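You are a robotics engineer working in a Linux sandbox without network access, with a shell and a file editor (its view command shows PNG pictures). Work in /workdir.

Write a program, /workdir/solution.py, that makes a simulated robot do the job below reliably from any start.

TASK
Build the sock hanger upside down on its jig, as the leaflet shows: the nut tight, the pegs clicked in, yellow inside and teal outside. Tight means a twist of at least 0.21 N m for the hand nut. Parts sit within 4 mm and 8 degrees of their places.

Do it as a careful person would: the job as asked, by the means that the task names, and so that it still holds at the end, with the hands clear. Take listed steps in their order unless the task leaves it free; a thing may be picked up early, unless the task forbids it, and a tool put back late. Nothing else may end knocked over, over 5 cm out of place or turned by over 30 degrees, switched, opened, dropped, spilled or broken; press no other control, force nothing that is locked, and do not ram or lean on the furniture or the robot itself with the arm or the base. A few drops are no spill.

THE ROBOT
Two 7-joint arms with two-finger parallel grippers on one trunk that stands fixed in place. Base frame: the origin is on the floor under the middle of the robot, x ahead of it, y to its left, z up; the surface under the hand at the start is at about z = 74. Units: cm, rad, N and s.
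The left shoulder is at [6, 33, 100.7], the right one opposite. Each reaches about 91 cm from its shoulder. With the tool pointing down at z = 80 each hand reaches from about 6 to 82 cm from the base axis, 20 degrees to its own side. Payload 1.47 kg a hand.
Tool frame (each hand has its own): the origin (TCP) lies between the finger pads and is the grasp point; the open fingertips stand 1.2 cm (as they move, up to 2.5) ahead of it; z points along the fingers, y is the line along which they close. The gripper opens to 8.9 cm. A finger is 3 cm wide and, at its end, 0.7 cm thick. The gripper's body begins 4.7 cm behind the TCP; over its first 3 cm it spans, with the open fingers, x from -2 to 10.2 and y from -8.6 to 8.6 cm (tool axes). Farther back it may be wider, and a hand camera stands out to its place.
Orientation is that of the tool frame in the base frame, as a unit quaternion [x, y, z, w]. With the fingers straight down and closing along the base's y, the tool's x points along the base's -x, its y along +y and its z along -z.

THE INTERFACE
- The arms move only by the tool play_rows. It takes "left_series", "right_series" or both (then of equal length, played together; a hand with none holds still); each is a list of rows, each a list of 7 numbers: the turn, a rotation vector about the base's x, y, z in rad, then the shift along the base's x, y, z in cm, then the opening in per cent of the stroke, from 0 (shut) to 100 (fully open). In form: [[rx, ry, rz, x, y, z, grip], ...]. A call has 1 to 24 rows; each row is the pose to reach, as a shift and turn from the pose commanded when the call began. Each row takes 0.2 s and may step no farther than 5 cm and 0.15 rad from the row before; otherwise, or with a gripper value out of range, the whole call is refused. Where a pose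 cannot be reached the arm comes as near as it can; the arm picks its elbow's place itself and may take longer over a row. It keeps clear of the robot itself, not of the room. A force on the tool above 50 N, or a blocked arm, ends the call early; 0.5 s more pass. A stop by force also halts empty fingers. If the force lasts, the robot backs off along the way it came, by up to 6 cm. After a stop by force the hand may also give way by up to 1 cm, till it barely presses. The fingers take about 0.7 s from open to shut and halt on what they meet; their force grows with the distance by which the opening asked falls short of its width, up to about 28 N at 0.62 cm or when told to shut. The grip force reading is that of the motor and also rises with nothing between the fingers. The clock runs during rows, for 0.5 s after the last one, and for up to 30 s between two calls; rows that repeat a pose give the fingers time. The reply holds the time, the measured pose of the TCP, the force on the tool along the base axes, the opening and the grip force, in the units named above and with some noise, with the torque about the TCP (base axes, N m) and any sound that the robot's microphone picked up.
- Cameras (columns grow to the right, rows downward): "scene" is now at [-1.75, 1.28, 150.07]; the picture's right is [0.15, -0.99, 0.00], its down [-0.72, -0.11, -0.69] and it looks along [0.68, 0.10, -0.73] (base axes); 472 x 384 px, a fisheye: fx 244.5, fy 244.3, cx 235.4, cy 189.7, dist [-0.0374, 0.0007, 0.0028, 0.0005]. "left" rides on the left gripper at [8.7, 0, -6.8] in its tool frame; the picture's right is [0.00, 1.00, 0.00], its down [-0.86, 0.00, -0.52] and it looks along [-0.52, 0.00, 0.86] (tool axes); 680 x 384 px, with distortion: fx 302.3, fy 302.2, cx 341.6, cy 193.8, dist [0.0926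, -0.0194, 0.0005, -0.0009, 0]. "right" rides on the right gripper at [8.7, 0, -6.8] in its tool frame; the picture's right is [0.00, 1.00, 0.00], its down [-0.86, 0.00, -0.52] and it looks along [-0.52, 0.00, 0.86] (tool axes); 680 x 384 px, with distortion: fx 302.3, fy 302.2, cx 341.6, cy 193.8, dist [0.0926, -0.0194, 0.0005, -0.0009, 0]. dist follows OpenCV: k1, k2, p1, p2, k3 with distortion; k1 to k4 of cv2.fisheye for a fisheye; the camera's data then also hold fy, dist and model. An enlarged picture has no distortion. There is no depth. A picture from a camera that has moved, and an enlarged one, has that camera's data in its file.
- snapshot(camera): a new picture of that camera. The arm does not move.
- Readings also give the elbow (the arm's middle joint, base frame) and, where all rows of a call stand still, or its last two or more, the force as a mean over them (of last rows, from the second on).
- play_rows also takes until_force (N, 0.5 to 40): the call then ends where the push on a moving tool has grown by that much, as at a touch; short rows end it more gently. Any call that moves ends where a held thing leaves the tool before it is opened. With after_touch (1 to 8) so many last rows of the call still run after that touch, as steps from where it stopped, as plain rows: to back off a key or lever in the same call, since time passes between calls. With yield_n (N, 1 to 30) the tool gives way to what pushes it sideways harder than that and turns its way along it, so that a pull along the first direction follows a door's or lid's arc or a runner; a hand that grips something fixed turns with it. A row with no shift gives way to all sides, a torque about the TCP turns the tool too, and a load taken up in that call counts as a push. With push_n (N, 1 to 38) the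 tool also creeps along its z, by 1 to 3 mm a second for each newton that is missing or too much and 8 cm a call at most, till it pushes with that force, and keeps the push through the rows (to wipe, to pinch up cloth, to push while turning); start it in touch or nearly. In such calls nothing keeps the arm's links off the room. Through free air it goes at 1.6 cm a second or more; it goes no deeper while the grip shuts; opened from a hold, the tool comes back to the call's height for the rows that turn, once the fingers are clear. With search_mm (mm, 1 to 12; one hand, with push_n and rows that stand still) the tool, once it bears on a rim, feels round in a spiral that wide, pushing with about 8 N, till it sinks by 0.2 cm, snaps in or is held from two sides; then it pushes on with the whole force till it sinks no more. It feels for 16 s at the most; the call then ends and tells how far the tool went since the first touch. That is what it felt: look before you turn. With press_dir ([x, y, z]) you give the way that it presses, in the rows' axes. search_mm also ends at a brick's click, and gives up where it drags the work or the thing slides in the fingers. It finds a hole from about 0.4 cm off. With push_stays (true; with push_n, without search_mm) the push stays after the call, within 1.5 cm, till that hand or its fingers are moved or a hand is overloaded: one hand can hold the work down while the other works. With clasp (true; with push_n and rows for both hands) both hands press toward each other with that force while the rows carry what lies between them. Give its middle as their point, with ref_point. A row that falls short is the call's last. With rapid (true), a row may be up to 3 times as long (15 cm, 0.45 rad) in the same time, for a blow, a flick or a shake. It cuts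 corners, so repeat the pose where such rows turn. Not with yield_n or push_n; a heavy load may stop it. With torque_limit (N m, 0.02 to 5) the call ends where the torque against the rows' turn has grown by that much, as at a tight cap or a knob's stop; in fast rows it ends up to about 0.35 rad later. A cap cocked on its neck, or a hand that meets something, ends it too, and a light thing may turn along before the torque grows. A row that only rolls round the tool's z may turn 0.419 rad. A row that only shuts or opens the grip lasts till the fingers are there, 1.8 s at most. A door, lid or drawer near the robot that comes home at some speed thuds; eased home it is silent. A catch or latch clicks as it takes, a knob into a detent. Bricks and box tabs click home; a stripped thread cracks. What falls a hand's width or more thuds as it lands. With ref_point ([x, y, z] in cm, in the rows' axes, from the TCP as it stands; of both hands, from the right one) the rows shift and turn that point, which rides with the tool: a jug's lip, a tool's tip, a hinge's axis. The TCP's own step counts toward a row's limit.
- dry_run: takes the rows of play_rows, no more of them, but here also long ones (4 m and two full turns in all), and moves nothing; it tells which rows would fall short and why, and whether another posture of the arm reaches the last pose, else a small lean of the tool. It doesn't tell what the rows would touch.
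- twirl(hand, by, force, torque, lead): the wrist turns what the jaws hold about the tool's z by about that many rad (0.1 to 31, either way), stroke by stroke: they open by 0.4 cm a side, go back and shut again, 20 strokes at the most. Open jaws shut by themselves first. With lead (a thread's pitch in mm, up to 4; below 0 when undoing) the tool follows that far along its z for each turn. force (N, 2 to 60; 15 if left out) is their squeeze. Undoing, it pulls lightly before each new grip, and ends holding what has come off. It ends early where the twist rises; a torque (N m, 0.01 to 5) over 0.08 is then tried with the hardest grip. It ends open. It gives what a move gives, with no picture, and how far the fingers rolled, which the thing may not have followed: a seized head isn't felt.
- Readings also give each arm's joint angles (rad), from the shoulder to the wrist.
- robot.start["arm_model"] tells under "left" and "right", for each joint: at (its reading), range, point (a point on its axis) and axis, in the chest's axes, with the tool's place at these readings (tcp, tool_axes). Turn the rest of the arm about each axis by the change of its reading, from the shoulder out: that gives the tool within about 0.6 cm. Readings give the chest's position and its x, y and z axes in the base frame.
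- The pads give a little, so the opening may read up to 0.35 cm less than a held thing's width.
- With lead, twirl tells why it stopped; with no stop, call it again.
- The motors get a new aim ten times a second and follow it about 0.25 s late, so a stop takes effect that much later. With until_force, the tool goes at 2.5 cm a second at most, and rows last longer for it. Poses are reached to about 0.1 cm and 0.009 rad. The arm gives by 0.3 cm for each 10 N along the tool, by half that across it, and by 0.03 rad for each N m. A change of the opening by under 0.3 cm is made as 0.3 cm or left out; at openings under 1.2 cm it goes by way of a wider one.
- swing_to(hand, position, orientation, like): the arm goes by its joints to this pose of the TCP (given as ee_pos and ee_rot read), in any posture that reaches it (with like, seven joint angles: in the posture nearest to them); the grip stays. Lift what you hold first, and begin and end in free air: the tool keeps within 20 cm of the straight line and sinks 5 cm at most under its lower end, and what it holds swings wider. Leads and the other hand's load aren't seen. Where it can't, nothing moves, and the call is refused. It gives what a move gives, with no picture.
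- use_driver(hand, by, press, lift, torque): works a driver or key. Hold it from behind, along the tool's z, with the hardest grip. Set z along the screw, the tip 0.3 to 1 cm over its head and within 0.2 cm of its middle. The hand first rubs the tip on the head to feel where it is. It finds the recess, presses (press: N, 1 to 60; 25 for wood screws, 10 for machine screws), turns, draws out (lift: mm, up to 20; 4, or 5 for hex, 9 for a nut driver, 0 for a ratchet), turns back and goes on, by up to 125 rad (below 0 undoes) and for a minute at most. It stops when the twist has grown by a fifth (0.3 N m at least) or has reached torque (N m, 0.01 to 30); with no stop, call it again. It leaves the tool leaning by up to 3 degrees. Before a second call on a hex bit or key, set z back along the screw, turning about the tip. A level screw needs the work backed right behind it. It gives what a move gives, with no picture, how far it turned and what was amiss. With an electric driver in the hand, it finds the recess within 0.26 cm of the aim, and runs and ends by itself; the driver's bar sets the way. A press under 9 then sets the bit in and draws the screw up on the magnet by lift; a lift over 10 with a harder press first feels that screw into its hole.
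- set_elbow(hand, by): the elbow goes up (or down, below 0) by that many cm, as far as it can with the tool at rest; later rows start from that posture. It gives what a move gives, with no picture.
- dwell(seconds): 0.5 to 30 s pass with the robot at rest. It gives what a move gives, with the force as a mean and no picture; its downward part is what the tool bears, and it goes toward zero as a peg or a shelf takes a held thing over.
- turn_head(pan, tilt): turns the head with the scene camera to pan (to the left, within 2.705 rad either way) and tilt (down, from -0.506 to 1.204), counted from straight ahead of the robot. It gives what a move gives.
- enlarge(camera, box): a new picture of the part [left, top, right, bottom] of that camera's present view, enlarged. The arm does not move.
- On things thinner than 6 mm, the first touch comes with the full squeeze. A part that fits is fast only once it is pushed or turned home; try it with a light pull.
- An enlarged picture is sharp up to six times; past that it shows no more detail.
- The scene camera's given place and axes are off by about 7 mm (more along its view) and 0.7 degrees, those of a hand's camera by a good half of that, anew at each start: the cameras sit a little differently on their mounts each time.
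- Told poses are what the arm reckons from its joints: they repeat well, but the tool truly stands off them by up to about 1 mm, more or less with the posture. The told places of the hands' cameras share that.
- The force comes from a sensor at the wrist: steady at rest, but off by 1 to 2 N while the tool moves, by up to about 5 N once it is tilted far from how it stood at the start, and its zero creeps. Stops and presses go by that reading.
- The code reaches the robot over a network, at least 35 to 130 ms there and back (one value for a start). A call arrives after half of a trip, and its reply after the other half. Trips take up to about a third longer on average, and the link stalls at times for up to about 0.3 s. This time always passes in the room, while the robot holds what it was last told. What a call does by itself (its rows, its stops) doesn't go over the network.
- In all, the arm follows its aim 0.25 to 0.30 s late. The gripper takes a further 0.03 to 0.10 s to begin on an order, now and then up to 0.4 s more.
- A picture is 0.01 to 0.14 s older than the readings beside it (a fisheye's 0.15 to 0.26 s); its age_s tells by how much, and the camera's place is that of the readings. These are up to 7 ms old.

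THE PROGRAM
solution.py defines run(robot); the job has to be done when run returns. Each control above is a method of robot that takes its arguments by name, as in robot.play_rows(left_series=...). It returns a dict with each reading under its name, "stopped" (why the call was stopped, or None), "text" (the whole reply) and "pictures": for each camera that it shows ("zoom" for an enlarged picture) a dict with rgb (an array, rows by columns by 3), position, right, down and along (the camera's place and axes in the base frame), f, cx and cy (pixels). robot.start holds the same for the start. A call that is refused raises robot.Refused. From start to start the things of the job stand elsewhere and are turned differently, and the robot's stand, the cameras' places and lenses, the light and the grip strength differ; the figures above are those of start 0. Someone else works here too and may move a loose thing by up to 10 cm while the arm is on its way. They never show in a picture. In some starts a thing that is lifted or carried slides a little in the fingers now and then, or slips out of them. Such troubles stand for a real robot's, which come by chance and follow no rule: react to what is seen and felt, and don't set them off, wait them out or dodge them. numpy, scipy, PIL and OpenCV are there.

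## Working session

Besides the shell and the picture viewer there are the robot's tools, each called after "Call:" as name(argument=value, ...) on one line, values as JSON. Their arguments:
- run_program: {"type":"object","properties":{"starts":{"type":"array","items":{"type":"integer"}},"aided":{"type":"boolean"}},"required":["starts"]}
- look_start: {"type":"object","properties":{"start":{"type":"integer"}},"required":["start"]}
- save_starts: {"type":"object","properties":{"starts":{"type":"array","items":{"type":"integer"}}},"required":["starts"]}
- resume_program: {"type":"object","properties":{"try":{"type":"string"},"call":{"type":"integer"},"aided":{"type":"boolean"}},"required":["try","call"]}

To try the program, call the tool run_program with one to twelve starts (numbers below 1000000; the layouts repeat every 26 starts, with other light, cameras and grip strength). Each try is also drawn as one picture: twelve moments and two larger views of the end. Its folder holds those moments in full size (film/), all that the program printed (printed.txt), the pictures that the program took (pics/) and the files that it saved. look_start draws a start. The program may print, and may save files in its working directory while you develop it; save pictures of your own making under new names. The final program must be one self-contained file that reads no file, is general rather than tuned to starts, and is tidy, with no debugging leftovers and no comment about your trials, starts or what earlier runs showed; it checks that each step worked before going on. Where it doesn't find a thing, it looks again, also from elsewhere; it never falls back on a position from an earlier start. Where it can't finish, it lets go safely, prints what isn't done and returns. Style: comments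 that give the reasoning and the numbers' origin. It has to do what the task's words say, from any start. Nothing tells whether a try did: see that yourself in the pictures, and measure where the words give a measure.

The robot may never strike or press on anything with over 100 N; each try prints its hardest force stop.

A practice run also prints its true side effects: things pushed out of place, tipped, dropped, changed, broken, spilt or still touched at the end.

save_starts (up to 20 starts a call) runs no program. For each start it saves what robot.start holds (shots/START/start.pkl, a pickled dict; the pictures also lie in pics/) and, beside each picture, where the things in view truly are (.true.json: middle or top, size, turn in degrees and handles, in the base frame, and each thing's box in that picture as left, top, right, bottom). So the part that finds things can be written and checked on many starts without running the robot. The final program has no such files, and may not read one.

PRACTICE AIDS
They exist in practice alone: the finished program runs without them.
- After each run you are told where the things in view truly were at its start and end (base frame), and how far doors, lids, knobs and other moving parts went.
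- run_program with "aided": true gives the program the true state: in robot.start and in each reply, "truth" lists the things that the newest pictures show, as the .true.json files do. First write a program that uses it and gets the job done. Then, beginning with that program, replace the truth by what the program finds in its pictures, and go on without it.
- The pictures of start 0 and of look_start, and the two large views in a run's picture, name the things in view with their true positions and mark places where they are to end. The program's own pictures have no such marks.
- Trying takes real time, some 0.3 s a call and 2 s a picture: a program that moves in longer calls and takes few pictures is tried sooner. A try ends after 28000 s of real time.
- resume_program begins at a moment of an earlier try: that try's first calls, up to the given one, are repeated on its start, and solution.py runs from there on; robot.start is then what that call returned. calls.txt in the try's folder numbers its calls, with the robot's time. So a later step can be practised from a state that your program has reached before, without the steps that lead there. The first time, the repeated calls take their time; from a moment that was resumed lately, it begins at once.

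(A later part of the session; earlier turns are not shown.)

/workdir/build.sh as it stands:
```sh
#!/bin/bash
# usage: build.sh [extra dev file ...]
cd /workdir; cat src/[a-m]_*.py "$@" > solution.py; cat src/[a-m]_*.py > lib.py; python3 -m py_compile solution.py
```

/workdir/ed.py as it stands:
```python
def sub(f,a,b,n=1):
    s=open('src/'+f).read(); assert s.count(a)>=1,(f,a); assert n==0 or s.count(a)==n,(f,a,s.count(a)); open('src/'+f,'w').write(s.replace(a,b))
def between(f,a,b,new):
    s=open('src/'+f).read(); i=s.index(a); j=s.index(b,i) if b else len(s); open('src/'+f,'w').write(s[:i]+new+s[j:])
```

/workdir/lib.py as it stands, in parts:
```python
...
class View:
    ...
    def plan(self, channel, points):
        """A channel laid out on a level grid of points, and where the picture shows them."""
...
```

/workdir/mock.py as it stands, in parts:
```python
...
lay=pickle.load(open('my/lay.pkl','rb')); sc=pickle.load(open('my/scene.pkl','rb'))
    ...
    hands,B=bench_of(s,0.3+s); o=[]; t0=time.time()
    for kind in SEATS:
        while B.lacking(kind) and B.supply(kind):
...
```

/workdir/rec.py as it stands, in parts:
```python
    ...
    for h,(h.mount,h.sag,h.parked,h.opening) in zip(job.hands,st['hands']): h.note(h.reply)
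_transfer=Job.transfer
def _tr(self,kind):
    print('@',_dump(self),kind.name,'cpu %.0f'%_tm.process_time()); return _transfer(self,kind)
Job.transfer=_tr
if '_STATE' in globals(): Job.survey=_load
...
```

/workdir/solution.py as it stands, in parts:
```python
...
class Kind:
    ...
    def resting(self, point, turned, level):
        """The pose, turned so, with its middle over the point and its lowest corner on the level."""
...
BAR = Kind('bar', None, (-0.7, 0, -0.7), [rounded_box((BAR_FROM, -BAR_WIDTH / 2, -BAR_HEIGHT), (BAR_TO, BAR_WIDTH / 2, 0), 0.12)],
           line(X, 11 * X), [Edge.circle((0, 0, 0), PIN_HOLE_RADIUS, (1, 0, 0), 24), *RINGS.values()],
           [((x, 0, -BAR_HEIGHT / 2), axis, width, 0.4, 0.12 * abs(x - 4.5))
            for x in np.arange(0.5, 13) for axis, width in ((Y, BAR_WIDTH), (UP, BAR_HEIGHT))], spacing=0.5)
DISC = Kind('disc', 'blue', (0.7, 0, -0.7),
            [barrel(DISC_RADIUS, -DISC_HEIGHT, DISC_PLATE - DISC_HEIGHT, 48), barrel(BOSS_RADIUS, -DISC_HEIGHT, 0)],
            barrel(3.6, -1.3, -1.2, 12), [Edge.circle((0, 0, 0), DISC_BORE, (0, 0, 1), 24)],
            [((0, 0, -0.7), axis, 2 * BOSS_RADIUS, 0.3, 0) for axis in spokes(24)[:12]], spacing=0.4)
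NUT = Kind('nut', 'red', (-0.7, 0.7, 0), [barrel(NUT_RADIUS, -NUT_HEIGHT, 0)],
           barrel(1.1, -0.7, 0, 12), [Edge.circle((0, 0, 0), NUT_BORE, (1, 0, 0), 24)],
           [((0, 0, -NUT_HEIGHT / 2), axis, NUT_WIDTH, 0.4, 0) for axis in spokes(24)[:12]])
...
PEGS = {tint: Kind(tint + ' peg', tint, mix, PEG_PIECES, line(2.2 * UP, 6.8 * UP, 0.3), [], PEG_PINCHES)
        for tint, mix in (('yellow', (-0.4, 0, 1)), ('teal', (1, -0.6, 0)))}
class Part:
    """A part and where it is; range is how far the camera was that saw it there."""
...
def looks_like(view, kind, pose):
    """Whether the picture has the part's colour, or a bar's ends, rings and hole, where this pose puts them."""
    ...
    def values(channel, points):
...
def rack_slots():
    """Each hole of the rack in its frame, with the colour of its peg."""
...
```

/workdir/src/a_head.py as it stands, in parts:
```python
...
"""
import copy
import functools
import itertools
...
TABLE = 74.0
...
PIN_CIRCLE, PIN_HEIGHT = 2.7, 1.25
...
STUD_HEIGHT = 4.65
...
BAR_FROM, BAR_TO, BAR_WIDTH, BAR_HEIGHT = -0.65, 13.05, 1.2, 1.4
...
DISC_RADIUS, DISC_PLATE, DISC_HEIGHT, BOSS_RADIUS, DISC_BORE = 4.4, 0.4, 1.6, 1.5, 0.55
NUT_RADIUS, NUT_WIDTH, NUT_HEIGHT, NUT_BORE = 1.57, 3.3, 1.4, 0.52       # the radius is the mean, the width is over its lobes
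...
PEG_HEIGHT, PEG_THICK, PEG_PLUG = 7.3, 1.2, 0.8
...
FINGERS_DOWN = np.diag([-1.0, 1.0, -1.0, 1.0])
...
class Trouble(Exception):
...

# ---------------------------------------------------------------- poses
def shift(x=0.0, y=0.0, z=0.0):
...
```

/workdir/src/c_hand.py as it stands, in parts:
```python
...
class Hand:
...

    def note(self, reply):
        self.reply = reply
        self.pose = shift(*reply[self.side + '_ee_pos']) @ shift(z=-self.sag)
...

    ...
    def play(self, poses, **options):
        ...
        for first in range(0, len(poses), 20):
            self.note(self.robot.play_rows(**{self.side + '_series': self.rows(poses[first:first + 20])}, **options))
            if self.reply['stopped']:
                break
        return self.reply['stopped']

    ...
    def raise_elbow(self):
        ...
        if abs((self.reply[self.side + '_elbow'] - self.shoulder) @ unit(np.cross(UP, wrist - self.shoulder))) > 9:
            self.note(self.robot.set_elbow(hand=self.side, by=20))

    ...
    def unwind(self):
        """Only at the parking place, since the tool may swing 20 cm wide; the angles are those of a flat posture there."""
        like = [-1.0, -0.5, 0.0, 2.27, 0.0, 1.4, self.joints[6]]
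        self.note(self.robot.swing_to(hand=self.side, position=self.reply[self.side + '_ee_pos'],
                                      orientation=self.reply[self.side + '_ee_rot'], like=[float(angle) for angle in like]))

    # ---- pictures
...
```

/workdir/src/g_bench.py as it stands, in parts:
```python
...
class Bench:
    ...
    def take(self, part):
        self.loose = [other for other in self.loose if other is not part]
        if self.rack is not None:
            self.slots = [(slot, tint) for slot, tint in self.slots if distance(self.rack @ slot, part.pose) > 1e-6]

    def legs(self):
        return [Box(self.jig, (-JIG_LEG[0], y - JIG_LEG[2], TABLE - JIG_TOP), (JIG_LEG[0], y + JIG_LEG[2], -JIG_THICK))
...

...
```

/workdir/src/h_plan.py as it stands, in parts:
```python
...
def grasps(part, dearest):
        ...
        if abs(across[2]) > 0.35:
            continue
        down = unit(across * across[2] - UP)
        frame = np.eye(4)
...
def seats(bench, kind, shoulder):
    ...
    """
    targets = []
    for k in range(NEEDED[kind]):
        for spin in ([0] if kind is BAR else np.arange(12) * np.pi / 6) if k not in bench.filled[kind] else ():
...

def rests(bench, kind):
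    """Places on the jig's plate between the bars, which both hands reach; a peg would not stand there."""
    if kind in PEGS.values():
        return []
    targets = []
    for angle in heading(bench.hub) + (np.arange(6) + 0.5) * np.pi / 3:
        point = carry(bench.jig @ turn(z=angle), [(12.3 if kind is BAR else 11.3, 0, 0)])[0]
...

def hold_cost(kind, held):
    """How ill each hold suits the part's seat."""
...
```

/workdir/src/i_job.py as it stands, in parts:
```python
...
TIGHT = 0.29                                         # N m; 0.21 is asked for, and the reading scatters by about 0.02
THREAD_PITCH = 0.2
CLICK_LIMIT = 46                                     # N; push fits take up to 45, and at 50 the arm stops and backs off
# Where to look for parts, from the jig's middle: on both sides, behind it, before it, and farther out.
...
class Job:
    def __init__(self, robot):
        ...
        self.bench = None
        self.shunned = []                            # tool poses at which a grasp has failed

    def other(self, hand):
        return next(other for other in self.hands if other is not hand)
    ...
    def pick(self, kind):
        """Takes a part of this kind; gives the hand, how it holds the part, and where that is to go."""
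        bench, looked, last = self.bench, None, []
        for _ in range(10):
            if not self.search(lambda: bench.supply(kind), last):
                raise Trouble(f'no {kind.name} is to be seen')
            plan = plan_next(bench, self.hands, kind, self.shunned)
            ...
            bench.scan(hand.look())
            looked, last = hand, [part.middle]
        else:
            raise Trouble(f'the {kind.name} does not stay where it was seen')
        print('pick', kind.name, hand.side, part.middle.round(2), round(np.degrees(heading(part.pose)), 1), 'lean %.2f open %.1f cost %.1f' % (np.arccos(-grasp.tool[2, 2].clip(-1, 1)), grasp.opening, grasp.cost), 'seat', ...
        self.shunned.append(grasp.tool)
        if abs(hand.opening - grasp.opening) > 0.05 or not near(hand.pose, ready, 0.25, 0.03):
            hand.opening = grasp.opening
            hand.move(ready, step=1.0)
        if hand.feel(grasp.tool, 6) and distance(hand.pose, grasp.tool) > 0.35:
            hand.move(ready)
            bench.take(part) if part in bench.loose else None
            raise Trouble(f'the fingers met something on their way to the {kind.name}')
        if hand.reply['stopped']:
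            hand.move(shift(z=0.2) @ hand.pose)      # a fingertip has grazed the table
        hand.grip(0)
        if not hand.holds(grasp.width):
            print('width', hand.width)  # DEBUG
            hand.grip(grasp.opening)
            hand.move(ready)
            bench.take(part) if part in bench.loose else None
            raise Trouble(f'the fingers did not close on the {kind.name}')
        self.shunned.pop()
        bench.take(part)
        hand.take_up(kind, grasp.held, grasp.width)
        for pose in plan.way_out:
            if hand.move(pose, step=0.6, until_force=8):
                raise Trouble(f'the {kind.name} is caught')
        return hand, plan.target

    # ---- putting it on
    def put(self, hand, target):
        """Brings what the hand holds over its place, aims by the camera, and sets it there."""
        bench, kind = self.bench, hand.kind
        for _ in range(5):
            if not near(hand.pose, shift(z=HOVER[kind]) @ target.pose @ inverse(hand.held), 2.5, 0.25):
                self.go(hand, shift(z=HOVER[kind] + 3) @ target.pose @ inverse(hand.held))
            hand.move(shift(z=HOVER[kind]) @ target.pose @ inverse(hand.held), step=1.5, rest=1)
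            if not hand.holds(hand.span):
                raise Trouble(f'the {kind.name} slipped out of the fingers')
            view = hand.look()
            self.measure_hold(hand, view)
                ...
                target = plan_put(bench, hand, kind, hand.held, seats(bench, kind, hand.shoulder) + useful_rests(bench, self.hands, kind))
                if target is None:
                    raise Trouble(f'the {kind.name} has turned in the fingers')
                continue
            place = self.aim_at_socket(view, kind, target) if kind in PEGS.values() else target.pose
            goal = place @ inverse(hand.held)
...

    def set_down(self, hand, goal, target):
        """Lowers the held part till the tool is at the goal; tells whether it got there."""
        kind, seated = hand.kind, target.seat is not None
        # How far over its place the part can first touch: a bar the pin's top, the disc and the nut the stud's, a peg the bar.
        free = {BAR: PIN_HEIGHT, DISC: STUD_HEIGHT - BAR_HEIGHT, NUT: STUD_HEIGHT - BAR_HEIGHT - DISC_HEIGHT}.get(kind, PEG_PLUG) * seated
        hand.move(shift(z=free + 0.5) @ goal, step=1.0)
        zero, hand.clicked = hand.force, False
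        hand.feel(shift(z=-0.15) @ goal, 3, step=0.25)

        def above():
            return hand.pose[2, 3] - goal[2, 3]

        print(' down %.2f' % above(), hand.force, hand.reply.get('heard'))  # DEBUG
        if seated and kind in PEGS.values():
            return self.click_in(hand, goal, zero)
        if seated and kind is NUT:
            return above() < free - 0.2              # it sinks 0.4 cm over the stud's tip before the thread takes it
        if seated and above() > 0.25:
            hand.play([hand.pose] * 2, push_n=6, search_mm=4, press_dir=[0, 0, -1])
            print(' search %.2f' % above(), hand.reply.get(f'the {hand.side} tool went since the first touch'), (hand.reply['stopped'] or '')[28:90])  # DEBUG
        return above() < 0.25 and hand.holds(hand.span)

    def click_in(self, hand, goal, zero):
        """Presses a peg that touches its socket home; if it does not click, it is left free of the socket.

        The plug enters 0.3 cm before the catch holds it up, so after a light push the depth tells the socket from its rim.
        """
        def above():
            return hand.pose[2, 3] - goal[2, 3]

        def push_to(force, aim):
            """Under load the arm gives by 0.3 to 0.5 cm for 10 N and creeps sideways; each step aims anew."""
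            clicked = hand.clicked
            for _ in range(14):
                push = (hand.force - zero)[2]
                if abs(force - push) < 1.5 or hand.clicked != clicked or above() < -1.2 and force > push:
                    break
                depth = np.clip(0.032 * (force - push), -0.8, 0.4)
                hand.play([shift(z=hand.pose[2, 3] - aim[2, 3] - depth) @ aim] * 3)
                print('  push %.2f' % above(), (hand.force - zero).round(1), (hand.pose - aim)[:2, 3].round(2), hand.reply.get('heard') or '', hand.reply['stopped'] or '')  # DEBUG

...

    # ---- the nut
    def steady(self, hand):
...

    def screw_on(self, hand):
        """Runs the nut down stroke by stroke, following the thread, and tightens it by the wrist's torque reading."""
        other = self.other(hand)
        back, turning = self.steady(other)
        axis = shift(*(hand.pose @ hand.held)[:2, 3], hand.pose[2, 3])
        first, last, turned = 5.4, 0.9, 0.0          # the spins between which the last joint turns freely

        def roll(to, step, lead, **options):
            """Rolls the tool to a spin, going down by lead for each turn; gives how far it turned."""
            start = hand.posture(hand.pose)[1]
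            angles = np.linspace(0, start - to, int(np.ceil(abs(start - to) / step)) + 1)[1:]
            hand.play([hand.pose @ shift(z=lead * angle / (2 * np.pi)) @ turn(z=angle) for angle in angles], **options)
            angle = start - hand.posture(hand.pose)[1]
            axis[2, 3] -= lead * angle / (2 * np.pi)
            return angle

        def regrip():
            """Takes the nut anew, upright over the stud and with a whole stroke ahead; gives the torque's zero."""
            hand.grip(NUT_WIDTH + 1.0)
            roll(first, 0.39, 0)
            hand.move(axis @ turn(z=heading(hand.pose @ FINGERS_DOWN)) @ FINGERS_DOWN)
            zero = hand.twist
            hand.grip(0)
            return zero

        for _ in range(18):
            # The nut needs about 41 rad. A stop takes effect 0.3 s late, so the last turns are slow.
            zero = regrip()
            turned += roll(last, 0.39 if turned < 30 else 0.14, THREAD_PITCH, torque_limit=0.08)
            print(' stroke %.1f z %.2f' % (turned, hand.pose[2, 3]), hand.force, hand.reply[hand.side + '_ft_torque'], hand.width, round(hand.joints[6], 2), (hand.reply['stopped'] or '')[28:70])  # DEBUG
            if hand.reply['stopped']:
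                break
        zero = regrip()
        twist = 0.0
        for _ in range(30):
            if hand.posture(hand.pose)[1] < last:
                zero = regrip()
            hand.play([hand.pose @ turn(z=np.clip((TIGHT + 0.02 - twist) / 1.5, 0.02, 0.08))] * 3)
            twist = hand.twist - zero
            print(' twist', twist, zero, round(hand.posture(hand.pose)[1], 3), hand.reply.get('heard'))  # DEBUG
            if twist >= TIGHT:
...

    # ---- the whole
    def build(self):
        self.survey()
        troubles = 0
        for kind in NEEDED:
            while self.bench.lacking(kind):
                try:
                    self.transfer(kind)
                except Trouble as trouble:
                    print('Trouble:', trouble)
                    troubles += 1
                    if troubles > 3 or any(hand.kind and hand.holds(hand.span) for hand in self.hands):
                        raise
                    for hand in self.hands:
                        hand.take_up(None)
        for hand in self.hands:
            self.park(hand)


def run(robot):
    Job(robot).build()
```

```bash
cd /workdir && grep -v '^@' runs/022_start1/printed.txt | sed -n 150,300p; ls start0/pics
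```

```text
  push -0.20 [-1.1 -0.1  3.8] [-0.15  0.02]  
  push -0.20 [-0.2  0.7  0.3] [-0.04 -0.07]  
 swing [ 1.2  2.   3.  -1.3 -1.2 -2.2]
 straightened [ 0.5 -0.6  0.3] None
 after True [45.85 -0.92] 33.1 sag 0.13
pick teal peg right [ 41.71 -21.89  78.35] -97.2 lean 0.00 open 2.9 cost 0.0 seat 0 t 682.0
 hold [-0.11  0.    0.09] [-0.004 -0.026  0.   ] [1.] True 1.2
 hold2 [-0.14  0.01  0.01] [-0.002 -0.004  0.   ] [0.86]
 socket [-0.01  0.   -0.  ] [1. 1.]
 aim [ 0.23  0.04 -0.1 ] [-0.004 -0.005 -0.001] hub [45.92 -1.03] 33.1 sag 0.03
 down 0.72 [ 0.6  0.1 -0.3] None
  push 0.76 [ 0.3 -0.8  3.6] [0.08 0.03]  
  push 0.66 [ 0.4 -0.8  5.9] [0.06 0.03]  
  push 0.66 [ 1.  -0.4  6.6] [0.03 0.01]  
  push 0.63 [ 0.8 -0.5  8.7] [0.03 0.03]  
  push 0.62 [ 1.4 -0.2  8.9] [0.05 0.  ]  
  push 0.61 [ 2.1 -0.1 10. ] [0.01 0.06]  
  push 0.48 [ 1.6 -0.4 12. ] [ 0.05 -0.03]  
  push 0.45 [ 1.7 -1.1 16.9] [0.05 0.03]  
  push -0.00 [ 1.5 -1.4 20.1] [0.04 0.09] snap 
  push -0.00 [2.8 1.2 8.4] [-0.1  -0.04]  
  push -0.00 [2.7 1.6 4.9] [-0.08 -0.04]  
  push -0.00 [2.3 0.7 3.9] [-0.09 -0.03]  
  push -0.00 [1.5 0.6 3.1] [-0.07 -0.01]  
  push -0.00 [-0.2  0.4  3. ] [-0.08 -0.03]  
  push -0.00 [-1.1  0.1  1.9] [ 0.01 -0.08]  
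  push -0.01 [-0.3 -0.7  0.5] [-0.02 -0.02]  
 swing [ 1.2  2.2  3.  -1.3 -1.2 -2.1]
 straightened [ 0.8  0.2 -0.1] None
 after True [45.89 -1.  ] 32.1 sag 0.03
pick teal peg right [ 41.14 -26.52  78.35] -97.2 lean 0.00 open 2.9 cost 0.0 seat 5 t 724.8
 hold [ 0.03 -0.    0.1 ] [ 0.    -0.017 -0.   ] [1.] True 1.2
 hold2 [ 0.04 -0.    0.01] [-0.    -0.004 -0.   ] [1.]
 socket [ 0.02 -0.   -0.  ] [1. 1.]
 aim [-0.01  0.09  0.1 ] [-0.001  0.002 -0.002] hub [45.85 -1.01] 32.3 sag 0.13
 down 0.57 [ 0.9 -0.2  0.2] None
  push 0.57 [-1.6  0.4  4.2] [0.03 0.06]  
  push 0.52 [-1.8  0.4  6.5] [0.03 0.11]  
  push 0.48 [-2.   1.4  8.1] [0.02 0.07]  
  push 0.45 [-1.1  1.7  7.9] [0.01 0.01]  
  push 0.42 [-1.2  2.1  8.8] [0.05 0.05]  
  push 0.41 [-0.6  2.4  9.1] [-0.    0.04]  
  push 0.36 [-0.5  2.4 10.2] [-0.02  0.03]  
  push 0.29 [-1.6  2.2 13.7] [0.07 0.03]  
  push -0.15 [ 0.2  2.8 13.8] [0.03 0.01] snap 
  push -0.14 [0.9 2.3 7.3] [-0.04 -0.19]  
  push -0.14 [0.6 0.6 5. ] [-0.02 -0.16]  
  push -0.14 [ 0.4 -0.9  3.1] [-0.05 -0.11]  
  push -0.13 [ 0.5 -1.   2.3] [-0.08  0.  ]  
  push -0.13 [-0.1 -1.1  2.8] [-0.03  0.03]  
  push -0.12 [-0.8  0.1  0.8] [0.04 0.05]  
 swing [ 1.3  2.6  3.  -1.3 -1.3 -2. ]
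 straightened [ 0.6 -0.5  0.1] None
 after True [45.8 -1. ] 33.3 sag 0.16
pick teal peg right [ 44.76 -31.44  78.35] -97.4 lean 0.00 open 2.9 cost 0.0 seat 2 t 764.1
 hold [-0.    0.    0.14] [-0.003 -0.022  0.001] [1.] True 1.2
 hold2 [0.01 0.01 0.01] [-0.002 -0.003  0.001] [0.88]
 socket [-0.02 -0.   -0.  ] [1. 1.]
 aim [ 0.09 -0.13 -0.06] [-0.003  0.002  0.001] hub [45.93 -1.12] 33.4 sag 0.02
 down 0.75 [ 0.6 -0.4 -0.7] None
  push 0.71 [-0.8 -1.5  4.8] [0.04 0.04]  
  push 0.67 [-0.2 -1.5  7. ] [0.08 0.04]  
  push 0.61 [-0.7 -2.2  8.8] [0.06 0.06]  
  push 0.57 [ 0.4 -1.5  9.8] [0.03 0.05]  
  push 0.49 [ 0.2 -1.3 14. ] [0.04 0.05]  
  push 0.07 [ 0.6 -0.9 13.4] [0.03 0.06] snap 
  push 0.08 [1.8 1.2 5.6] [-0.11 -0.11]  
  push 0.08 [1.1 0.2 3. ] [-0.12 -0.06]  
  push 0.06 [-0.7  0.7  2.6] [-0.02 -0.11]  
  push 0.08 [-0.7 -1.   3.2] [-0.03 -0.04]  
  push 0.12 [-0.2 -0.2 -0.4] [0.03 0.02]  
 swing [ 1.1  2.3  2.8 -1.3 -1.5 -1.1]
 straightened [-0.4 -0.1 -0.1] None
 after True [45.96 -1.1 ] 31.5 sag -0.03
pick teal peg right [ 40.6  -30.94  78.35] -97.0 lean 0.00 open 2.9 cost 0.0 seat 3 t 800.8
 hold [-0.07  0.    0.04] [-0.004 -0.02   0.001] [1.] True 1.2
 hold2 [-0.1   0.01  0.01] [-0.002 -0.005  0.001] [1.]
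 socket [-0.02  0.   -0.  ] [1. 1.]
 aim [ 0.08  0.19 -0.04] [ 0.007 -0.005 -0.007] hub [45.98 -0.98] 31.6 sag -0.06
 down 0.74 [ 0.7 -0.2  0.3] None
  push 0.69 [-1.2 -2.2  5.5] [0.05 0.04]  
  push 0.64 [-1.7 -2.8  7.7] [-0.02  0.02]  
  push 0.63 [-3.4 -3.2 11.1] [0.01 0.02]  
  push 0.63 [-1.2 -1.5  3.7] [ 0.01 -0.02]  
  push 0.63 [-0.4  0.2  3. ] [0.02 0.03]  
  push 0.64 [0.7 0.2 0.8] [-0.07  0.04]  
 search 0.48 [ 0.24 -0.73  8.19] [-0.25, 0.05, -0.13] 
  push 0.49 [-1.  -1.  15.5] [-0.08  0.06]  
  push 0.37 [-3.7 -2.  22.7] [-0.04  0.09]  
  push -0.07 [-3.9  0.1 21.2] [-0.02  0.04] snap 
  push -0.08 [-0.2  3.   8. ] [-0.   -0.05]  
  push -0.08 [2.6 2.2 3.6] [ 0.02 -0.05]  
  push -0.08 [3.  2.4 1.7] [-0.   -0.09]  
  push -0.05 [3.1 1.2 0.7] [-0.06 -0.06]  
 swing [ 0.7  1.8  2.1 -1.5 -0.7 -1.5]
 straightened [3.6 1.7 0.4] None
 after True [45.93 -0.99] 31.4 sag -0.11
pick teal peg right [ 45.34 -26.96  78.35] -95.7 lean 0.00 open 2.9 cost 0.0 seat 1 t 857.8
 hold [ 0.   -0.   -0.05] [ 0.002 -0.012 -0.001] [1.] True 1.2
 hold2 [-0.05 -0.    0.  ] [ 0.002 -0.002 -0.   ] [1.]
 socket [ 0.01  0.   -0.  ] [1. 1.]
 aim [-0.38 -0.12  0.15] [0.    0.002 0.031] hub [45.96 -1.07] 33.1 sag 0.02
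 down 0.55 [0.7 0.  0.3] None
  push 0.55 [-0.3  1.5  3.6] [-0.04  0.06]  
  push 0.45 [-1.4  0.7  6.6] [0.01 0.08]  
  push 0.43 [-1.1  1.7  7.4] [-0.02  0.04]  
  push 0.42 [-1.8  1.7  8.6] [-0.02  0.08]  
  push 0.40 [-1.9  2.2  9.7] [-0.02  0.06]  
  push 0.28 [-2.3  1.9 13.4] [-0.01  0.02]  
  push 0.23 [-3.3  0.7 17.6] [0.01 0.03]  
  push 0.14 [-4.1 -0.6 22.1] [0.08 0.09]  
  push -0.25 [-3.2  1.2 21.4] [0.05 0.04] snap 
  push -0.25 [ 0.1  5.7 11.8] [0.04 0.02]  
  push -0.25 [1.8 7.6 6. ] [-0.08 -0.05]  
  push -0.24 [1.2 6.4 3.8] [-0.04 -0.05]  
  push -0.25 [-0.1  6.1  2.8] [-0.09 -0.04]  
  push -0.24 [-1.   4.3  2.5] [ 0.02 -0.07]  
  push -0.24 [0.3 5.  0.8] [-0.02 -0.08]  
 swing [ 0.4  1.5  3.5 -0.4 -0.9 -1.8]
 straightened [-0.6  3.9  1.8] None
 after True [45.97 -1.05] 32.6 sag -0.03
000_left.json
000_left.png
000_right.json
000_right.png
000_scene.json
000_scene.png
```

View /workdir/runs/022_start1/film.png

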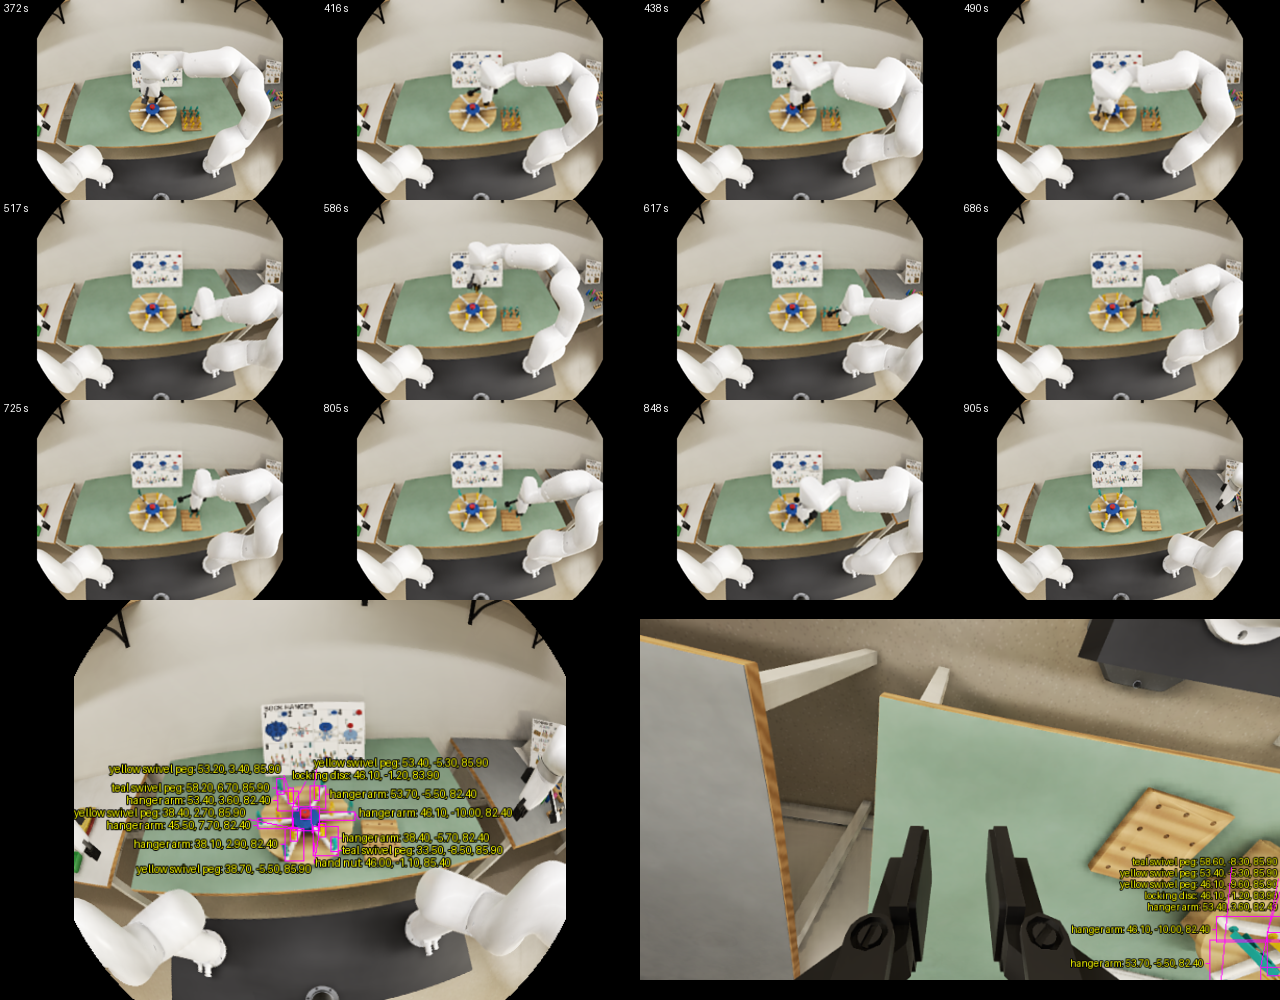

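```bash
cd /workdir && cp -r src my/src_022 && cat > my/e1.py <<'EOF'
import sys; sys.path.insert(0,'/workdir')
from ed import *
sub('c_hand.py','''    def note(self, reply):
''','''    def call(self, control, **arguments):
        try:
            return self.note(getattr(self.robot, control)(**arguments))
        except self.robot.Refused as refusal:
            raise Trouble(f'the robot refused a move: {refusal}') from refusal

    def note(self, reply):
''')
sub('c_hand.py','''            self.note(self.robot.play_rows(**{self.side + '_series': self.rows(poses[first:first + 20])}, **options))
            if self.reply['stopped']:
''','''            if self.call('play_rows', **{self.side + '_series': self.rows(poses[first:first + 20])}, **options)['stopped']:
''')
sub('c_hand.py','''self.note(self.robot.set_elbow(hand=self.side, by=20))''','''self.call('set_elbow', hand=self.side, by=20)''')
sub('c_hand.py','''        like = [-1.0, -0.5, 0.0, 2.27, 0.0, 1.4, self.joints[6]]
        self.note(self.robot.swing_to(hand=self.side, position=self.reply[self.side + '_ee_pos'],
                                      orientation=self.reply[self.side + '_ee_rot'], like=[float(angle) for angle in like]))
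''','''        with contextlib.suppress(Trouble):
            self.call('swing_to', hand=self.side, position=self.reply[self.side + '_ee_pos'],
                      orientation=self.reply[self.side + '_ee_rot'], like=[-1.0, -0.5, 0.0, 2.27, 0.0, 1.4, float(self.joints[6])])
''')
sub('a_head.py','import copy\n','import contextlib\nimport copy\n')

sub('g_bench.py','''    def legs(self):''','''    def lay(self, part):
        """Notes a part that has been put down; a peg that stands is in the rack."""
        if part.kind in PEGS.values() and part.upright:
            self.slots.append((inverse(self.rack) @ part.pose, part.kind.tint))
        else:
            self.loose.append(part)

    def legs(self):''')

between('h_plan.py','def rests(bench, kind):','    targets = []\n    for angle in heading','''def rests(bench, kind):
    """The rack's empty holes for a peg; for the other parts, places on the jig's plate between the bars, which both hands reach."""
    if kind in PEGS.values():
        holes = [slot for slot, _ in rack_slots() if all(distance(slot, taken) > 1 for taken, _ in bench.slots)]
        return [Target(None, bench.rack @ hole @ turn(z=spin), 6.0) for hole in holes for spin in np.arange(12) * np.pi / 6]
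''')
sub('h_plan.py','''def hold_cost(kind, held):''','''def clearings(bench, kind, pose):
    """Free places on the table on both sides of the jig, for a part that is turned as in this pose."""
    solids, turned = bench.solids(), shift(*-pose[:3, 3]) @ pose
    poses = [kind.resting(bench.jig[:2, 3] + offset, turn(z=spin) @ turned, TABLE)
             for offset in grid([-8, -2, 4, 10], [-38, -32, -26, 26, 32, 38]) for spin in np.arange(4) * np.pi / 2]
    return [Target(None, pose, 9.0) for pose in poses if clearance(carry(pose, kind.skin) + 2 * UP, solids).min() > 2.1]


def hold_cost(kind, held):''')

sub('i_job.py','''        self.shunned = []                            # tool poses at which a grasp has failed
''','''        self.shunned = []                            # tool poses at which a grasp has failed
        self.traces = []                             # where a part that is missing was last seen or held
''')
sub('i_job.py','''        bench, looked, last = self.bench, None, []
        for _ in range(10):
            if not self.search(lambda: bench.supply(kind), last):''','''        bench, looked = self.bench, None
        for _ in range(10):
            if not self.search(lambda: bench.supply(kind), self.traces[::-1]):''')
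sub('i_job.py','''            looked, last = hand, [part.middle]
''','''            looked = hand
            if all(np.linalg.norm(other.middle - part.middle) > 2 for other in bench.supply(kind)):
                self.traces.append(part.middle)
''')
sub('i_job.py','''            hand.move(ready)
            bench.take(part) if part in bench.loose else None
            raise Trouble(f'the fingers met''','''            hand.move(ready)
            bench.scan(hand.look())
            raise Trouble(f'the fingers met''')
sub('i_job.py','''            hand.move(ready)
            bench.take(part) if part in bench.loose else None
            raise Trouble(f'the fingers did''','''            hand.move(ready)
            bench.scan(hand.look())
            raise Trouble(f'the fingers did''')
sub('i_job.py','''            if hand.move(pose, step=0.6, until_force=8):
                raise Trouble(f'the {kind.name} is caught')''','''            if hand.move(pose, step=0.6, until_force=8):
                raise Trouble(f'the {kind.name} did not come up: {hand.reply["stopped"]}')''')
between('i_job.py','    def set_down(self','    # ---- the nut','''    def set_down(self, hand, goal, target):
        """Lowers the held part till the tool is at the goal; tells whether it got there."""
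        kind, seated = hand.kind, target.seat is not None
        # How far over its place the part can first touch: a bar the pin's top, the disc and the nut the stud's, a peg the hole's rim.
        free = {BAR: PIN_HEIGHT * seated, DISC: (STUD_HEIGHT - BAR_HEIGHT) * seated,
                NUT: (STUD_HEIGHT - BAR_HEIGHT - DISC_HEIGHT) * seated}.get(kind, PEG_PLUG)
        hand.move(shift(z=free + 0.5) @ goal, step=1.0)
        zero, hand.clicked = hand.force, False
        hand.feel(shift(z=-0.15) @ goal, 3, step=0.25)

        def above():
            return hand.pose[2, 3] - goal[2, 3]

        print(' down %.2f' % above(), hand.force, hand.reply.get('heard'))  # DEBUG
        if not hand.holds(hand.span):
            return False
        if seated and kind in PEGS.values():
            return self.click_in(hand, goal, zero)
        if seated and kind is NUT:
            return above() < free - 0.2              # it sinks 0.4 cm over the stud's tip before the thread takes it
        if above() > 0.25 and free:
            hand.play([hand.pose] * 2, push_n=6, search_mm=4, press_dir=[0, 0, -1])
            print(' search %.2f' % above(), hand.reply.get(f'the {hand.side} tool went since the first touch'), (hand.reply['stopped'] or '')[28:90])  # DEBUG
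        return above() < (0.25 if free else 0.6) and hand.holds(hand.span)

    def click_in(self, hand, goal, zero):
        """Presses a peg that touches its socket home; if it does not click, it is left free of the socket.

        The plug enters 0.3 cm before the catch holds it up, so under a firm push the depth tells the socket from its rim.
        """
        aside = np.zeros(2)

        def above():
            return hand.pose[2, 3] - goal[2, 3]

        def push_to(force):
            """Arm and pads give by 0.3 to 0.5 cm for 10 N and creep sideways; each step aims anew, and yields to a side load."""
            clicked = hand.clicked
            for _ in range(10):
                load = hand.force - zero
                if abs(force - load[2]) < 2.5 or hand.clicked != clicked or above() < -1.2 and force > load[2]:
                    break
                aside[:] = np.clip(aside + 0.012 * load[:2], -0.25, 0.25)
                depth = np.clip((0.05 if force < 30 else 0.032) * (force - load[2]), -1.0, 0.7 if load[2] < 5 else 0.45)
                hand.play([shift(*aside, above() - depth * part) @ goal for part in (0.5, 1, 1, 1)])
                print('  push %.2f' % above(), (hand.force - zero).round(1), (hand.pose - goal)[:2, 3].round(2), hand.reply.get('heard') or '', hand.reply['stopped'] or '')  # DEBUG

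        for searched in (False, True):
            if searched:
                hand.play([hand.pose] * 2, push_n=10, search_mm=3, press_dir=[0, 0, -1])
                print(' search %.2f' % above(), hand.force, hand.reply.get(f'the {hand.side} tool went since the first touch'), (hand.reply['stopped'] or '')[28:90])  # DEBUG
                aside[:] = (hand.pose - goal)[:2, 3] / 2
            for force in (19, CLICK_LIMIT):
                if not hand.clicked and (force < CLICK_LIMIT or above() < 0.65):
                    push_to(force)
            push_to(3)
            if hand.clicked:
                return True
        # A plug that sticks in the socket would lift the whole hanger out of the jig, so the way up is felt.
        push_to(0)
        if hand.feel(shift(*aside, PEG_PLUG + 0.7) @ goal, 2, step=0.25):
            hand.feel(shift(*aside, 0) @ goal, 3, step=0.25)
            self.release(hand)
            raise Trouble('a peg sticks in its socket without a click')
        return False

    def release(self, hand):
        hand.grip(hand.span + 1.2)
        hand.take_up(None)
        hand.move(shift(z=6) @ hand.pose, step=1.5, rest=1)

    def place(self, hand, target):
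        """Puts what the hand holds on its seat, or on a resting place, and checks that it is there."""
        bench, kind = self.bench, hand.kind
        target = self.put(hand, target)
        if kind is NUT and target.seat is not None:
            self.screw_on(hand)
        self.release(hand)
        view = hand.look()
        if target.seat is None:
            bench.lay(Part(kind, target.pose))
            self.traces.append(target.pose[:3, 3])
            bench.scan(view)
            return
        spin = inverse(bench.seat(kind, target.seat)) @ target.pose
        bench.filled[kind].add(target.seat)
        hand.correct_height(view, bench.follow_hub(view))
        pose = bench.seat(kind, target.seat) @ spin
        print(' after', looks_like(view, kind, pose), bench.hub[:2, 3].round(2), round(np.degrees(heading(bench.hub)), 1), 'sag %.2f' % hand.sag, 'swing', np.degrees(bench.swing).round(1))  # DEBUG
        if not looks_like(view, kind, pose):
            view = self.look_at(carry(pose, kind.face), 24)
            if view and not looks_like(view, kind, pose):
                bench.filled[kind].remove(target.seat)
                self.traces.append(pose[:3, 3])
                raise Trouble(f'the {kind.name} did not stay on')

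    def tidy(self):
        """After a trouble: notes where a part was lost, and lays down one that is still held, to be taken anew."""
        for hand in self.hands:
            for _ in range(2):
                if hand.kind and hand.holds(hand.span):
                    with contextlib.suppress(Trouble):
                        targets = rests(self.bench, hand.kind) + clearings(self.bench, hand.kind, hand.pose @ hand.held)
                        self.place(hand, plan_put(self.bench, hand, hand.kind, hand.held, targets))
            if hand.kind and not hand.holds(hand.span):
                self.traces.append((hand.pose @ hand.held)[:3, 3])
                hand.take_up(None)

''')
sub('i_job.py','''        for _ in range(5):
            if not near(hand.pose, shift(z=HOVER''','''        for _ in range(5):
            if target is None:
                raise Trouble(f'there is no place for the {kind.name} as it lies in the fingers')
            if not near(hand.pose, shift(z=HOVER''')
sub('i_job.py','''                if target is None:
                    raise Trouble(f'the {kind.name} has turned in the fingers')
                continue
''','''                continue
''')
sub('i_job.py','''if kind in PEGS.values() else target.pose''','''if kind in PEGS.values() and target.seat is not None else target.pose''')
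between('i_job.py','    def screw_on(self','    # ---- the whole','''    def screw_on(self, hand):
        """Screws the nut tight while the other hand holds the hanger."""
        other = self.other(hand)
        back, turning = self.steady(other)
        try:
            self.tighten(hand)
        finally:
            other.grip(2.9)
            other.move(back)
            self.park(other, turning)

    def tighten(self, hand):
        """Runs the nut down stroke by stroke, following the thread, and tightens it by the wrist's torque reading."""
        axis = shift(*(hand.pose @ hand.held)[:2, 3], hand.pose[2, 3])
        first, last = 5.4, 0.9                       # the spins between which the last joint turns freely

        def roll(to, step, lead, **options):
            """Rolls the tool to a spin, going down by lead for each turn; gives how far it turned."""
            start = hand.posture(hand.pose)[1]
            angles = np.linspace(0, start - to, int(np.ceil(abs(start - to) / step)) + 1)[1:]
            hand.play([hand.pose @ shift(z=lead * angle / (2 * np.pi)) @ turn(z=angle) for angle in angles], **options)
            angle = start - hand.posture(hand.pose)[1]
            axis[2, 3] -= lead * angle / (2 * np.pi)
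            return angle

        def regrip(spin):
            """Takes the nut anew at this spin, upright over the stud; gives the torque's zero."""
            hand.grip(NUT_WIDTH + 1.0)
            roll(spin, 0.39, 0)
            hand.move(axis @ turn(z=heading(hand.pose @ FINGERS_DOWN)) @ FINGERS_DOWN)
            zero = hand.twist
            hand.grip(0)
            if not hand.holds(NUT_WIDTH - 0.1):
                raise Trouble('the nut is not on the stud')
            return zero

        def twist_to(torque):
            """The seated nut takes about 1.5 N m for each rad; gives up if it turns on without that rise."""
            zero, twist = regrip(first), 0.0
            for step in range(40):
                hand.play([hand.pose @ turn(z=np.clip((torque + 0.02 - twist) / 1.5, 0.02, 0.08))] * 3)
                twist = hand.twist - zero
                print(' twist', twist, zero, round(hand.posture(hand.pose)[1], 3), hand.reply.get('heard'))  # DEBUG
                if twist >= torque or step > 4 and twist < 0.06:
                    break
            return twist >= torque

        turned = 0.0
        for _ in range(20):
            # A stop takes effect 0.3 s late, so the last turns are slow.
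            regrip(first)
            turned += roll(last, 0.39 if turned < NUT_RUN - 11 else 0.14, THREAD_PITCH, torque_limit=0.08)
            print(' stroke %.1f z %.2f' % (turned, hand.pose[2, 3]), hand.force, hand.reply[hand.side + '_ft_torque'], hand.width, round(hand.joints[6], 2), (hand.reply['stopped'] or '')[28:70])  # DEBUG
            seated = turned > NUT_RUN - 8
            if hand.reply['stopped'] and twist_to(TIGHT if seated else 0.15):
                if seated:
                    return
                break
        # It binds before it is down, or never comes down: it goes off again, to be set on anew.
        turned = min(turned, NUT_RUN) + 2 * np.pi
        while turned > 0:
            regrip(last)
            turned += min(roll(first, 0.39, THREAD_PITCH * (turned > 2 * np.pi)), -1.0)
        hand.feel(shift(z=HOVER[NUT]) @ hand.pose, 2)
        raise Trouble('the nut did not run down the thread')

''')
sub('i_job.py','''THREAD_PITCH = 0.2
''','''THREAD_PITCH, NUT_RUN = 0.2, 37.7                    # the nut runs down 1.2 cm of thread, six turns
''')
between('i_job.py','    # ---- the whole',None,'''    # ---- the whole
    def fit_all(self, kind):
        """Each part may go by a resting place, and a few tries may fail."""
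        self.traces, failures = [], 0
        for _ in range(3 * NEEDED[kind] + 6):
            if not self.bench.lacking(kind):
                return
            try:
                self.place(*self.pick(kind))
            except Trouble as trouble:
                print('Trouble:', trouble)
                self.tidy()
                failures += 1
                if failures > 4 or any(hand.kind for hand in self.hands) or 'is to be seen' in str(trouble):
                    raise
        raise Trouble(f'the {kind.name} took too many tries')

    def build(self):
        try:
            self.survey()
            for kind in NEEDED:
                self.fit_all(kind)
            print('The sock hanger is built.')
        except Trouble as trouble:
            lacking = [f'{self.bench.lacking(kind) if self.bench else count} x {kind.name}' for kind, count in NEEDED.items()]
            print(f'Not finished: {trouble}. Still to be fitted:', ', '.join(lacking))
        for hand in self.hands:
            with contextlib.suppress(Trouble):
                self.park(hand)


def run(robot):
    Job(robot).build()
''')
EOF
python3 my/e1.py && sed -i 's/_transfer=Job.transfer/_transfer=Job.pick/; s/Job.transfer=_tr/Job.pick=_tr/' rec.py && sed -i 's/for kind in SEATS/for kind in NEEDED/' mock.py && ./build.sh rec.py && python3 -m pyflakes solution.py; grep -n "width\|stroke" runs/019_start1/printed.txt | head -20; grep -n "twist" runs/019_start1/printed.txt runs/018*/printed.txt | head -30
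```

```text
55: stroke 4.5 z 88.58 [0.2 0.2 0.4] [-0.03, 0.05, 0.03] 3.28 2.27 
56: stroke 9.0 z 88.32 [0.7 0.4 0.3] [-0.03, 0.1, 0.03] 3.2 2.27 
57: stroke 13.5 z 88.21 [0.1 0.2 0.2] [-0.04, 0.1, 0.02] 3.2 2.27 
58: stroke 18.0 z 88.07 [ 0.5 -0.4  0. ] [-0.03, 0.07, 0.04] 3.25 2.27 
59: stroke 22.5 z 87.95 [1.3 2.6 0. ] [0.0, 0.08, 0.04] 3.28 2.27 
60: stroke 27.0 z 87.80 [ 0.1 -0.1  0.1] [0.02, 0.05, 0.01] 3.33 2.27 
61: stroke 31.5 z 87.69 [1.  2.5 0. ] [0.08, -0.02, 0.01] 3.28 2.27 
62: stroke 36.0 z 87.52 [-0.1  0.5  0.3] [0.03, 0.15, 0.03] 3.25 2.26 
63: stroke 37.6 z 87.47 [0.7 0.3 0.1] [0.04, -0.07, -0.09] 3.17 -0.57 d): the torque grew by the amount asked; t
runs/019_start1/printed.txt:64: twist 0.18000000000000002 -0.01 5.33 None
runs/019_start1/printed.txt:65: twist 0.26 -0.01 5.248 None
runs/019_start1/printed.txt:66: twist 0.3 -0.01 5.224 None
python3.13: No module named pyflakes
```

```bash
cd /workdir && cat > my/e2.py <<'EOF'
import sys; sys.path.insert(0,'/workdir')
from ed import *
sub('a_head.py','''# ---------------------------------------------------------------- poses''','''class DeadEnd(Trouble):
    """A trouble that another try would not mend."""


# ---------------------------------------------------------------- poses''')
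sub('i_job.py','''raise Trouble(f'no {kind.name} is to be seen')''','''raise DeadEnd(f'no {kind.name} is to be seen')''')
sub('i_job.py',''' or 'is to be seen' in str(trouble)''',''' or isinstance(trouble, DeadEnd)''')
sub('i_job.py','''raise Trouble('a peg sticks in its socket without a click')''','''raise DeadEnd('a peg sticks in its socket without a click')''')
sub('i_job.py','''                if seated:
                    return
''','''                if seated:
                    hand.grip(NUT_WIDTH + 1.2)
                    return
''')
sub('i_job.py','''        hand.feel(shift(z=HOVER[NUT]) @ hand.pose, 2)
''','''        if hand.feel(shift(z=HOVER[NUT]) @ hand.pose, 2):
            self.release(hand)
            raise DeadEnd('the nut is stuck on the stud')
''')
sub('i_job.py','''        hand.grip(hand.span + 1.2)
        hand.take_up(None)
''','''        if not hand.opening:
            hand.grip(hand.span + 1.2)
        hand.take_up(None)
''')
sub('i_job.py','''        for hand in self.hands:
            for _ in range(2):
                if hand.kind and hand.holds(hand.span):
                    with contextlib.suppress(Trouble):
''','''        for hand in self.hands:
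            for _ in range(2):
                if hand.kind and hand.holds(hand.span):
                    with contextlib.suppress(Trouble):
                        hand.feel(shift(z=3) @ hand.pose, 5)
''')
between('i_job.py','''        self.shunned.append(grasp.tool)
''','    # ---- putting it on','''        self.shunned.append(grasp.tool)
        if abs(hand.opening - grasp.opening) > 0.05 or not near(hand.pose, ready, 0.25, 0.03):
            hand.opening = grasp.opening
            hand.move(ready, step=1.0)
        fault = self.seize(hand, plan)
        if fault:
            if hand.holds(grasp.width):
                hand.feel(grasp.tool, 5)
            hand.take_up(None)
            hand.grip(grasp.opening)
            hand.move(ready, rest=1)
            bench.scan(hand.look())
            self.traces.append(part.middle)
            raise Trouble(f'the {kind.name} was not taken: {fault}')
        self.shunned.pop()
        bench.take(part)
        return hand, plan.target

    @staticmethod
    def seize(hand, plan):
        """Goes down on the part, closes the fingers and draws it out; gives what went wrong, if anything."""
        grasp = plan.grasp
        if hand.feel(grasp.tool, 6):
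            if distance(hand.pose, grasp.tool) > 0.35:
                return 'the fingers met something on their way'
            hand.move(shift(z=0.2) @ hand.pose)      # a fingertip has grazed the table
        hand.grip(0)
        if not hand.holds(grasp.width):
            return f'the fingers closed to {hand.width:.1f} cm'
        hand.take_up(plan.part.kind, grasp.held, grasp.width)
        for pose in plan.way_out:
            if hand.move(pose, step=0.6, until_force=8):
                return 'it is caught' if hand.holds(grasp.width) else 'it slipped out of the fingers'
        return None

''')
sub('g_bench.py','''        if self.rack is not None:
            plain = [''','''        if self.rack is not None:
            plain = [''')
EOF
python3 my/e2.py && ./build.sh rec.py && sed -n '/def pick/,/def put/p' src/i_job.py
```

```text
    def pick(self, kind):
        """Takes a part of this kind; gives the hand, how it holds the part, and where that is to go."""
        bench, looked = self.bench, None
        for _ in range(10):
            if not self.search(lambda: bench.supply(kind), self.traces[::-1]):
                raise DeadEnd(f'no {kind.name} is to be seen')
            plan = plan_next(bench, self.hands, kind, self.shunned)
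            if plan is None:
                raise Trouble(f'no {kind.name} can be reached')
            hand, part, grasp = plan[:3]
            ready = grasp.tool @ shift(z=-APPROACH)
            if hand is looked and near(hand.pose, ready, 1.6, 0.2) and not hand.parked:
                break
            # The part may have been moved since it was seen, so the last look is from just above it.
            hand.opening = grasp.opening
            self.go(hand, ready)
            bench.scan(hand.look())
            looked = hand
            if all(np.linalg.norm(other.middle - part.middle) > 2 for other in bench.supply(kind)):
                self.traces.append(part.middle)
        else:
            raise Trouble(f'the {kind.name} does not stay where it was seen')
        print('pick', kind.name, hand.side, part.middle.round(2), round(np.degrees(heading(part.pose)), 1), 'lean %.2f open %.1f cost %.1f' % (np.arccos(-grasp.tool[2, 2].clip(-1, 1)), grasp.opening, grasp.cost), 'seat', plan.target.seat, 't', hand.reply['t'])  # DEBUG
        self.shunned.append(grasp.tool)
        if abs(hand.opening - grasp.opening) > 0.05 or not near(hand.pose, ready, 0.25, 0.03):
            hand.opening = grasp.opening
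            hand.move(ready, step=1.0)
        fault = self.seize(hand, plan)
        if fault:
            if hand.holds(grasp.width):
                hand.feel(grasp.tool, 5)
            hand.take_up(None)
            hand.grip(grasp.opening)
            hand.move(ready, rest=1)
            bench.scan(hand.look())
            self.traces.append(part.middle)
            raise Trouble(f'the {kind.name} was not taken: {fault}')
        self.shunned.pop()
        bench.take(part)
        return hand, plan.target

    @staticmethod
    def seize(hand, plan):
        """Goes down on the part, closes the fingers and draws it out; gives what went wrong, if anything."""
        grasp = plan.grasp
        if hand.feel(grasp.tool, 6):
            if distance(hand.pose, grasp.tool) > 0.35:
                return 'the fingers met something on their way'
            hand.move(shift(z=0.2) @ hand.pose)      # a fingertip has grazed the table
        hand.grip(0)
        if not hand.holds(grasp.width):
            return f'the fingers closed to {hand.width:.1f} cm'
        hand.take_up(plan.part.kind, grasp.held, grasp.width)
        for pose in plan.way_out:
            if hand.move(pose, step=0.6, until_force=8):
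                return 'it is caught' if hand.holds(grasp.width) else 'it slipped out of the fingers'
        return None

    # ---- putting it on
    def put(self, hand, target):
```

```bash
cd /workdir && tail -c 1500 solution.py | head -20
```

```text
robot.start)]; s.states={}; s.base=0
        if '_STATE' in globals():
            st=_pk.loads(_STATE); s.base=st['call']; s.start=dict(s.dwell(seconds=0.5)); s.start['arm_model']=st['arm_model']
    def __getattr__(s,name):
        f=getattr(s._r,name)
        def g(**k):
            r=f(**k); s.log.append((name,k,r)); return r
        return g
def _dump(job):
    b=job.bench; R=job.robot; call=len(R.log)-1+R.base
    R.states[call]=_pk.dumps(dict(call=call,arm_model=R.start['arm_model'],hands=[(h.mount,h.sag,h.parked,h.opening) for h in job.hands],
        bench={k:v for k,v in b.__dict__.items() if k not in('loose','filled')},loose=[(p.kind.name,p.pose,p.range) for p in b.loose],filled={k.name:v for k,v in b.filled.items()}))
    return call
def _load(job):
    st=_pk.loads(_STATE); b=job.bench=Bench(np.zeros(3),np.eye(4)); b.__dict__.update(st['bench'])
    b.loose=[Part(_KINDS[n],p,r) for n,p,r in st['loose']]; b.filled={_KINDS[n]:v for n,v in st['filled'].items()}
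    for h,(h.mount,h.sag,h.parked,h.opening) in zip(job.hands,st['hands']): h.note(h.reply)
_transfer=Job.pick
def _tr(self,kind):
    print('@',_dump(self),kind.name,'cpu %.0f'%_tm.process_time()); return _transfer(self,kind)
```

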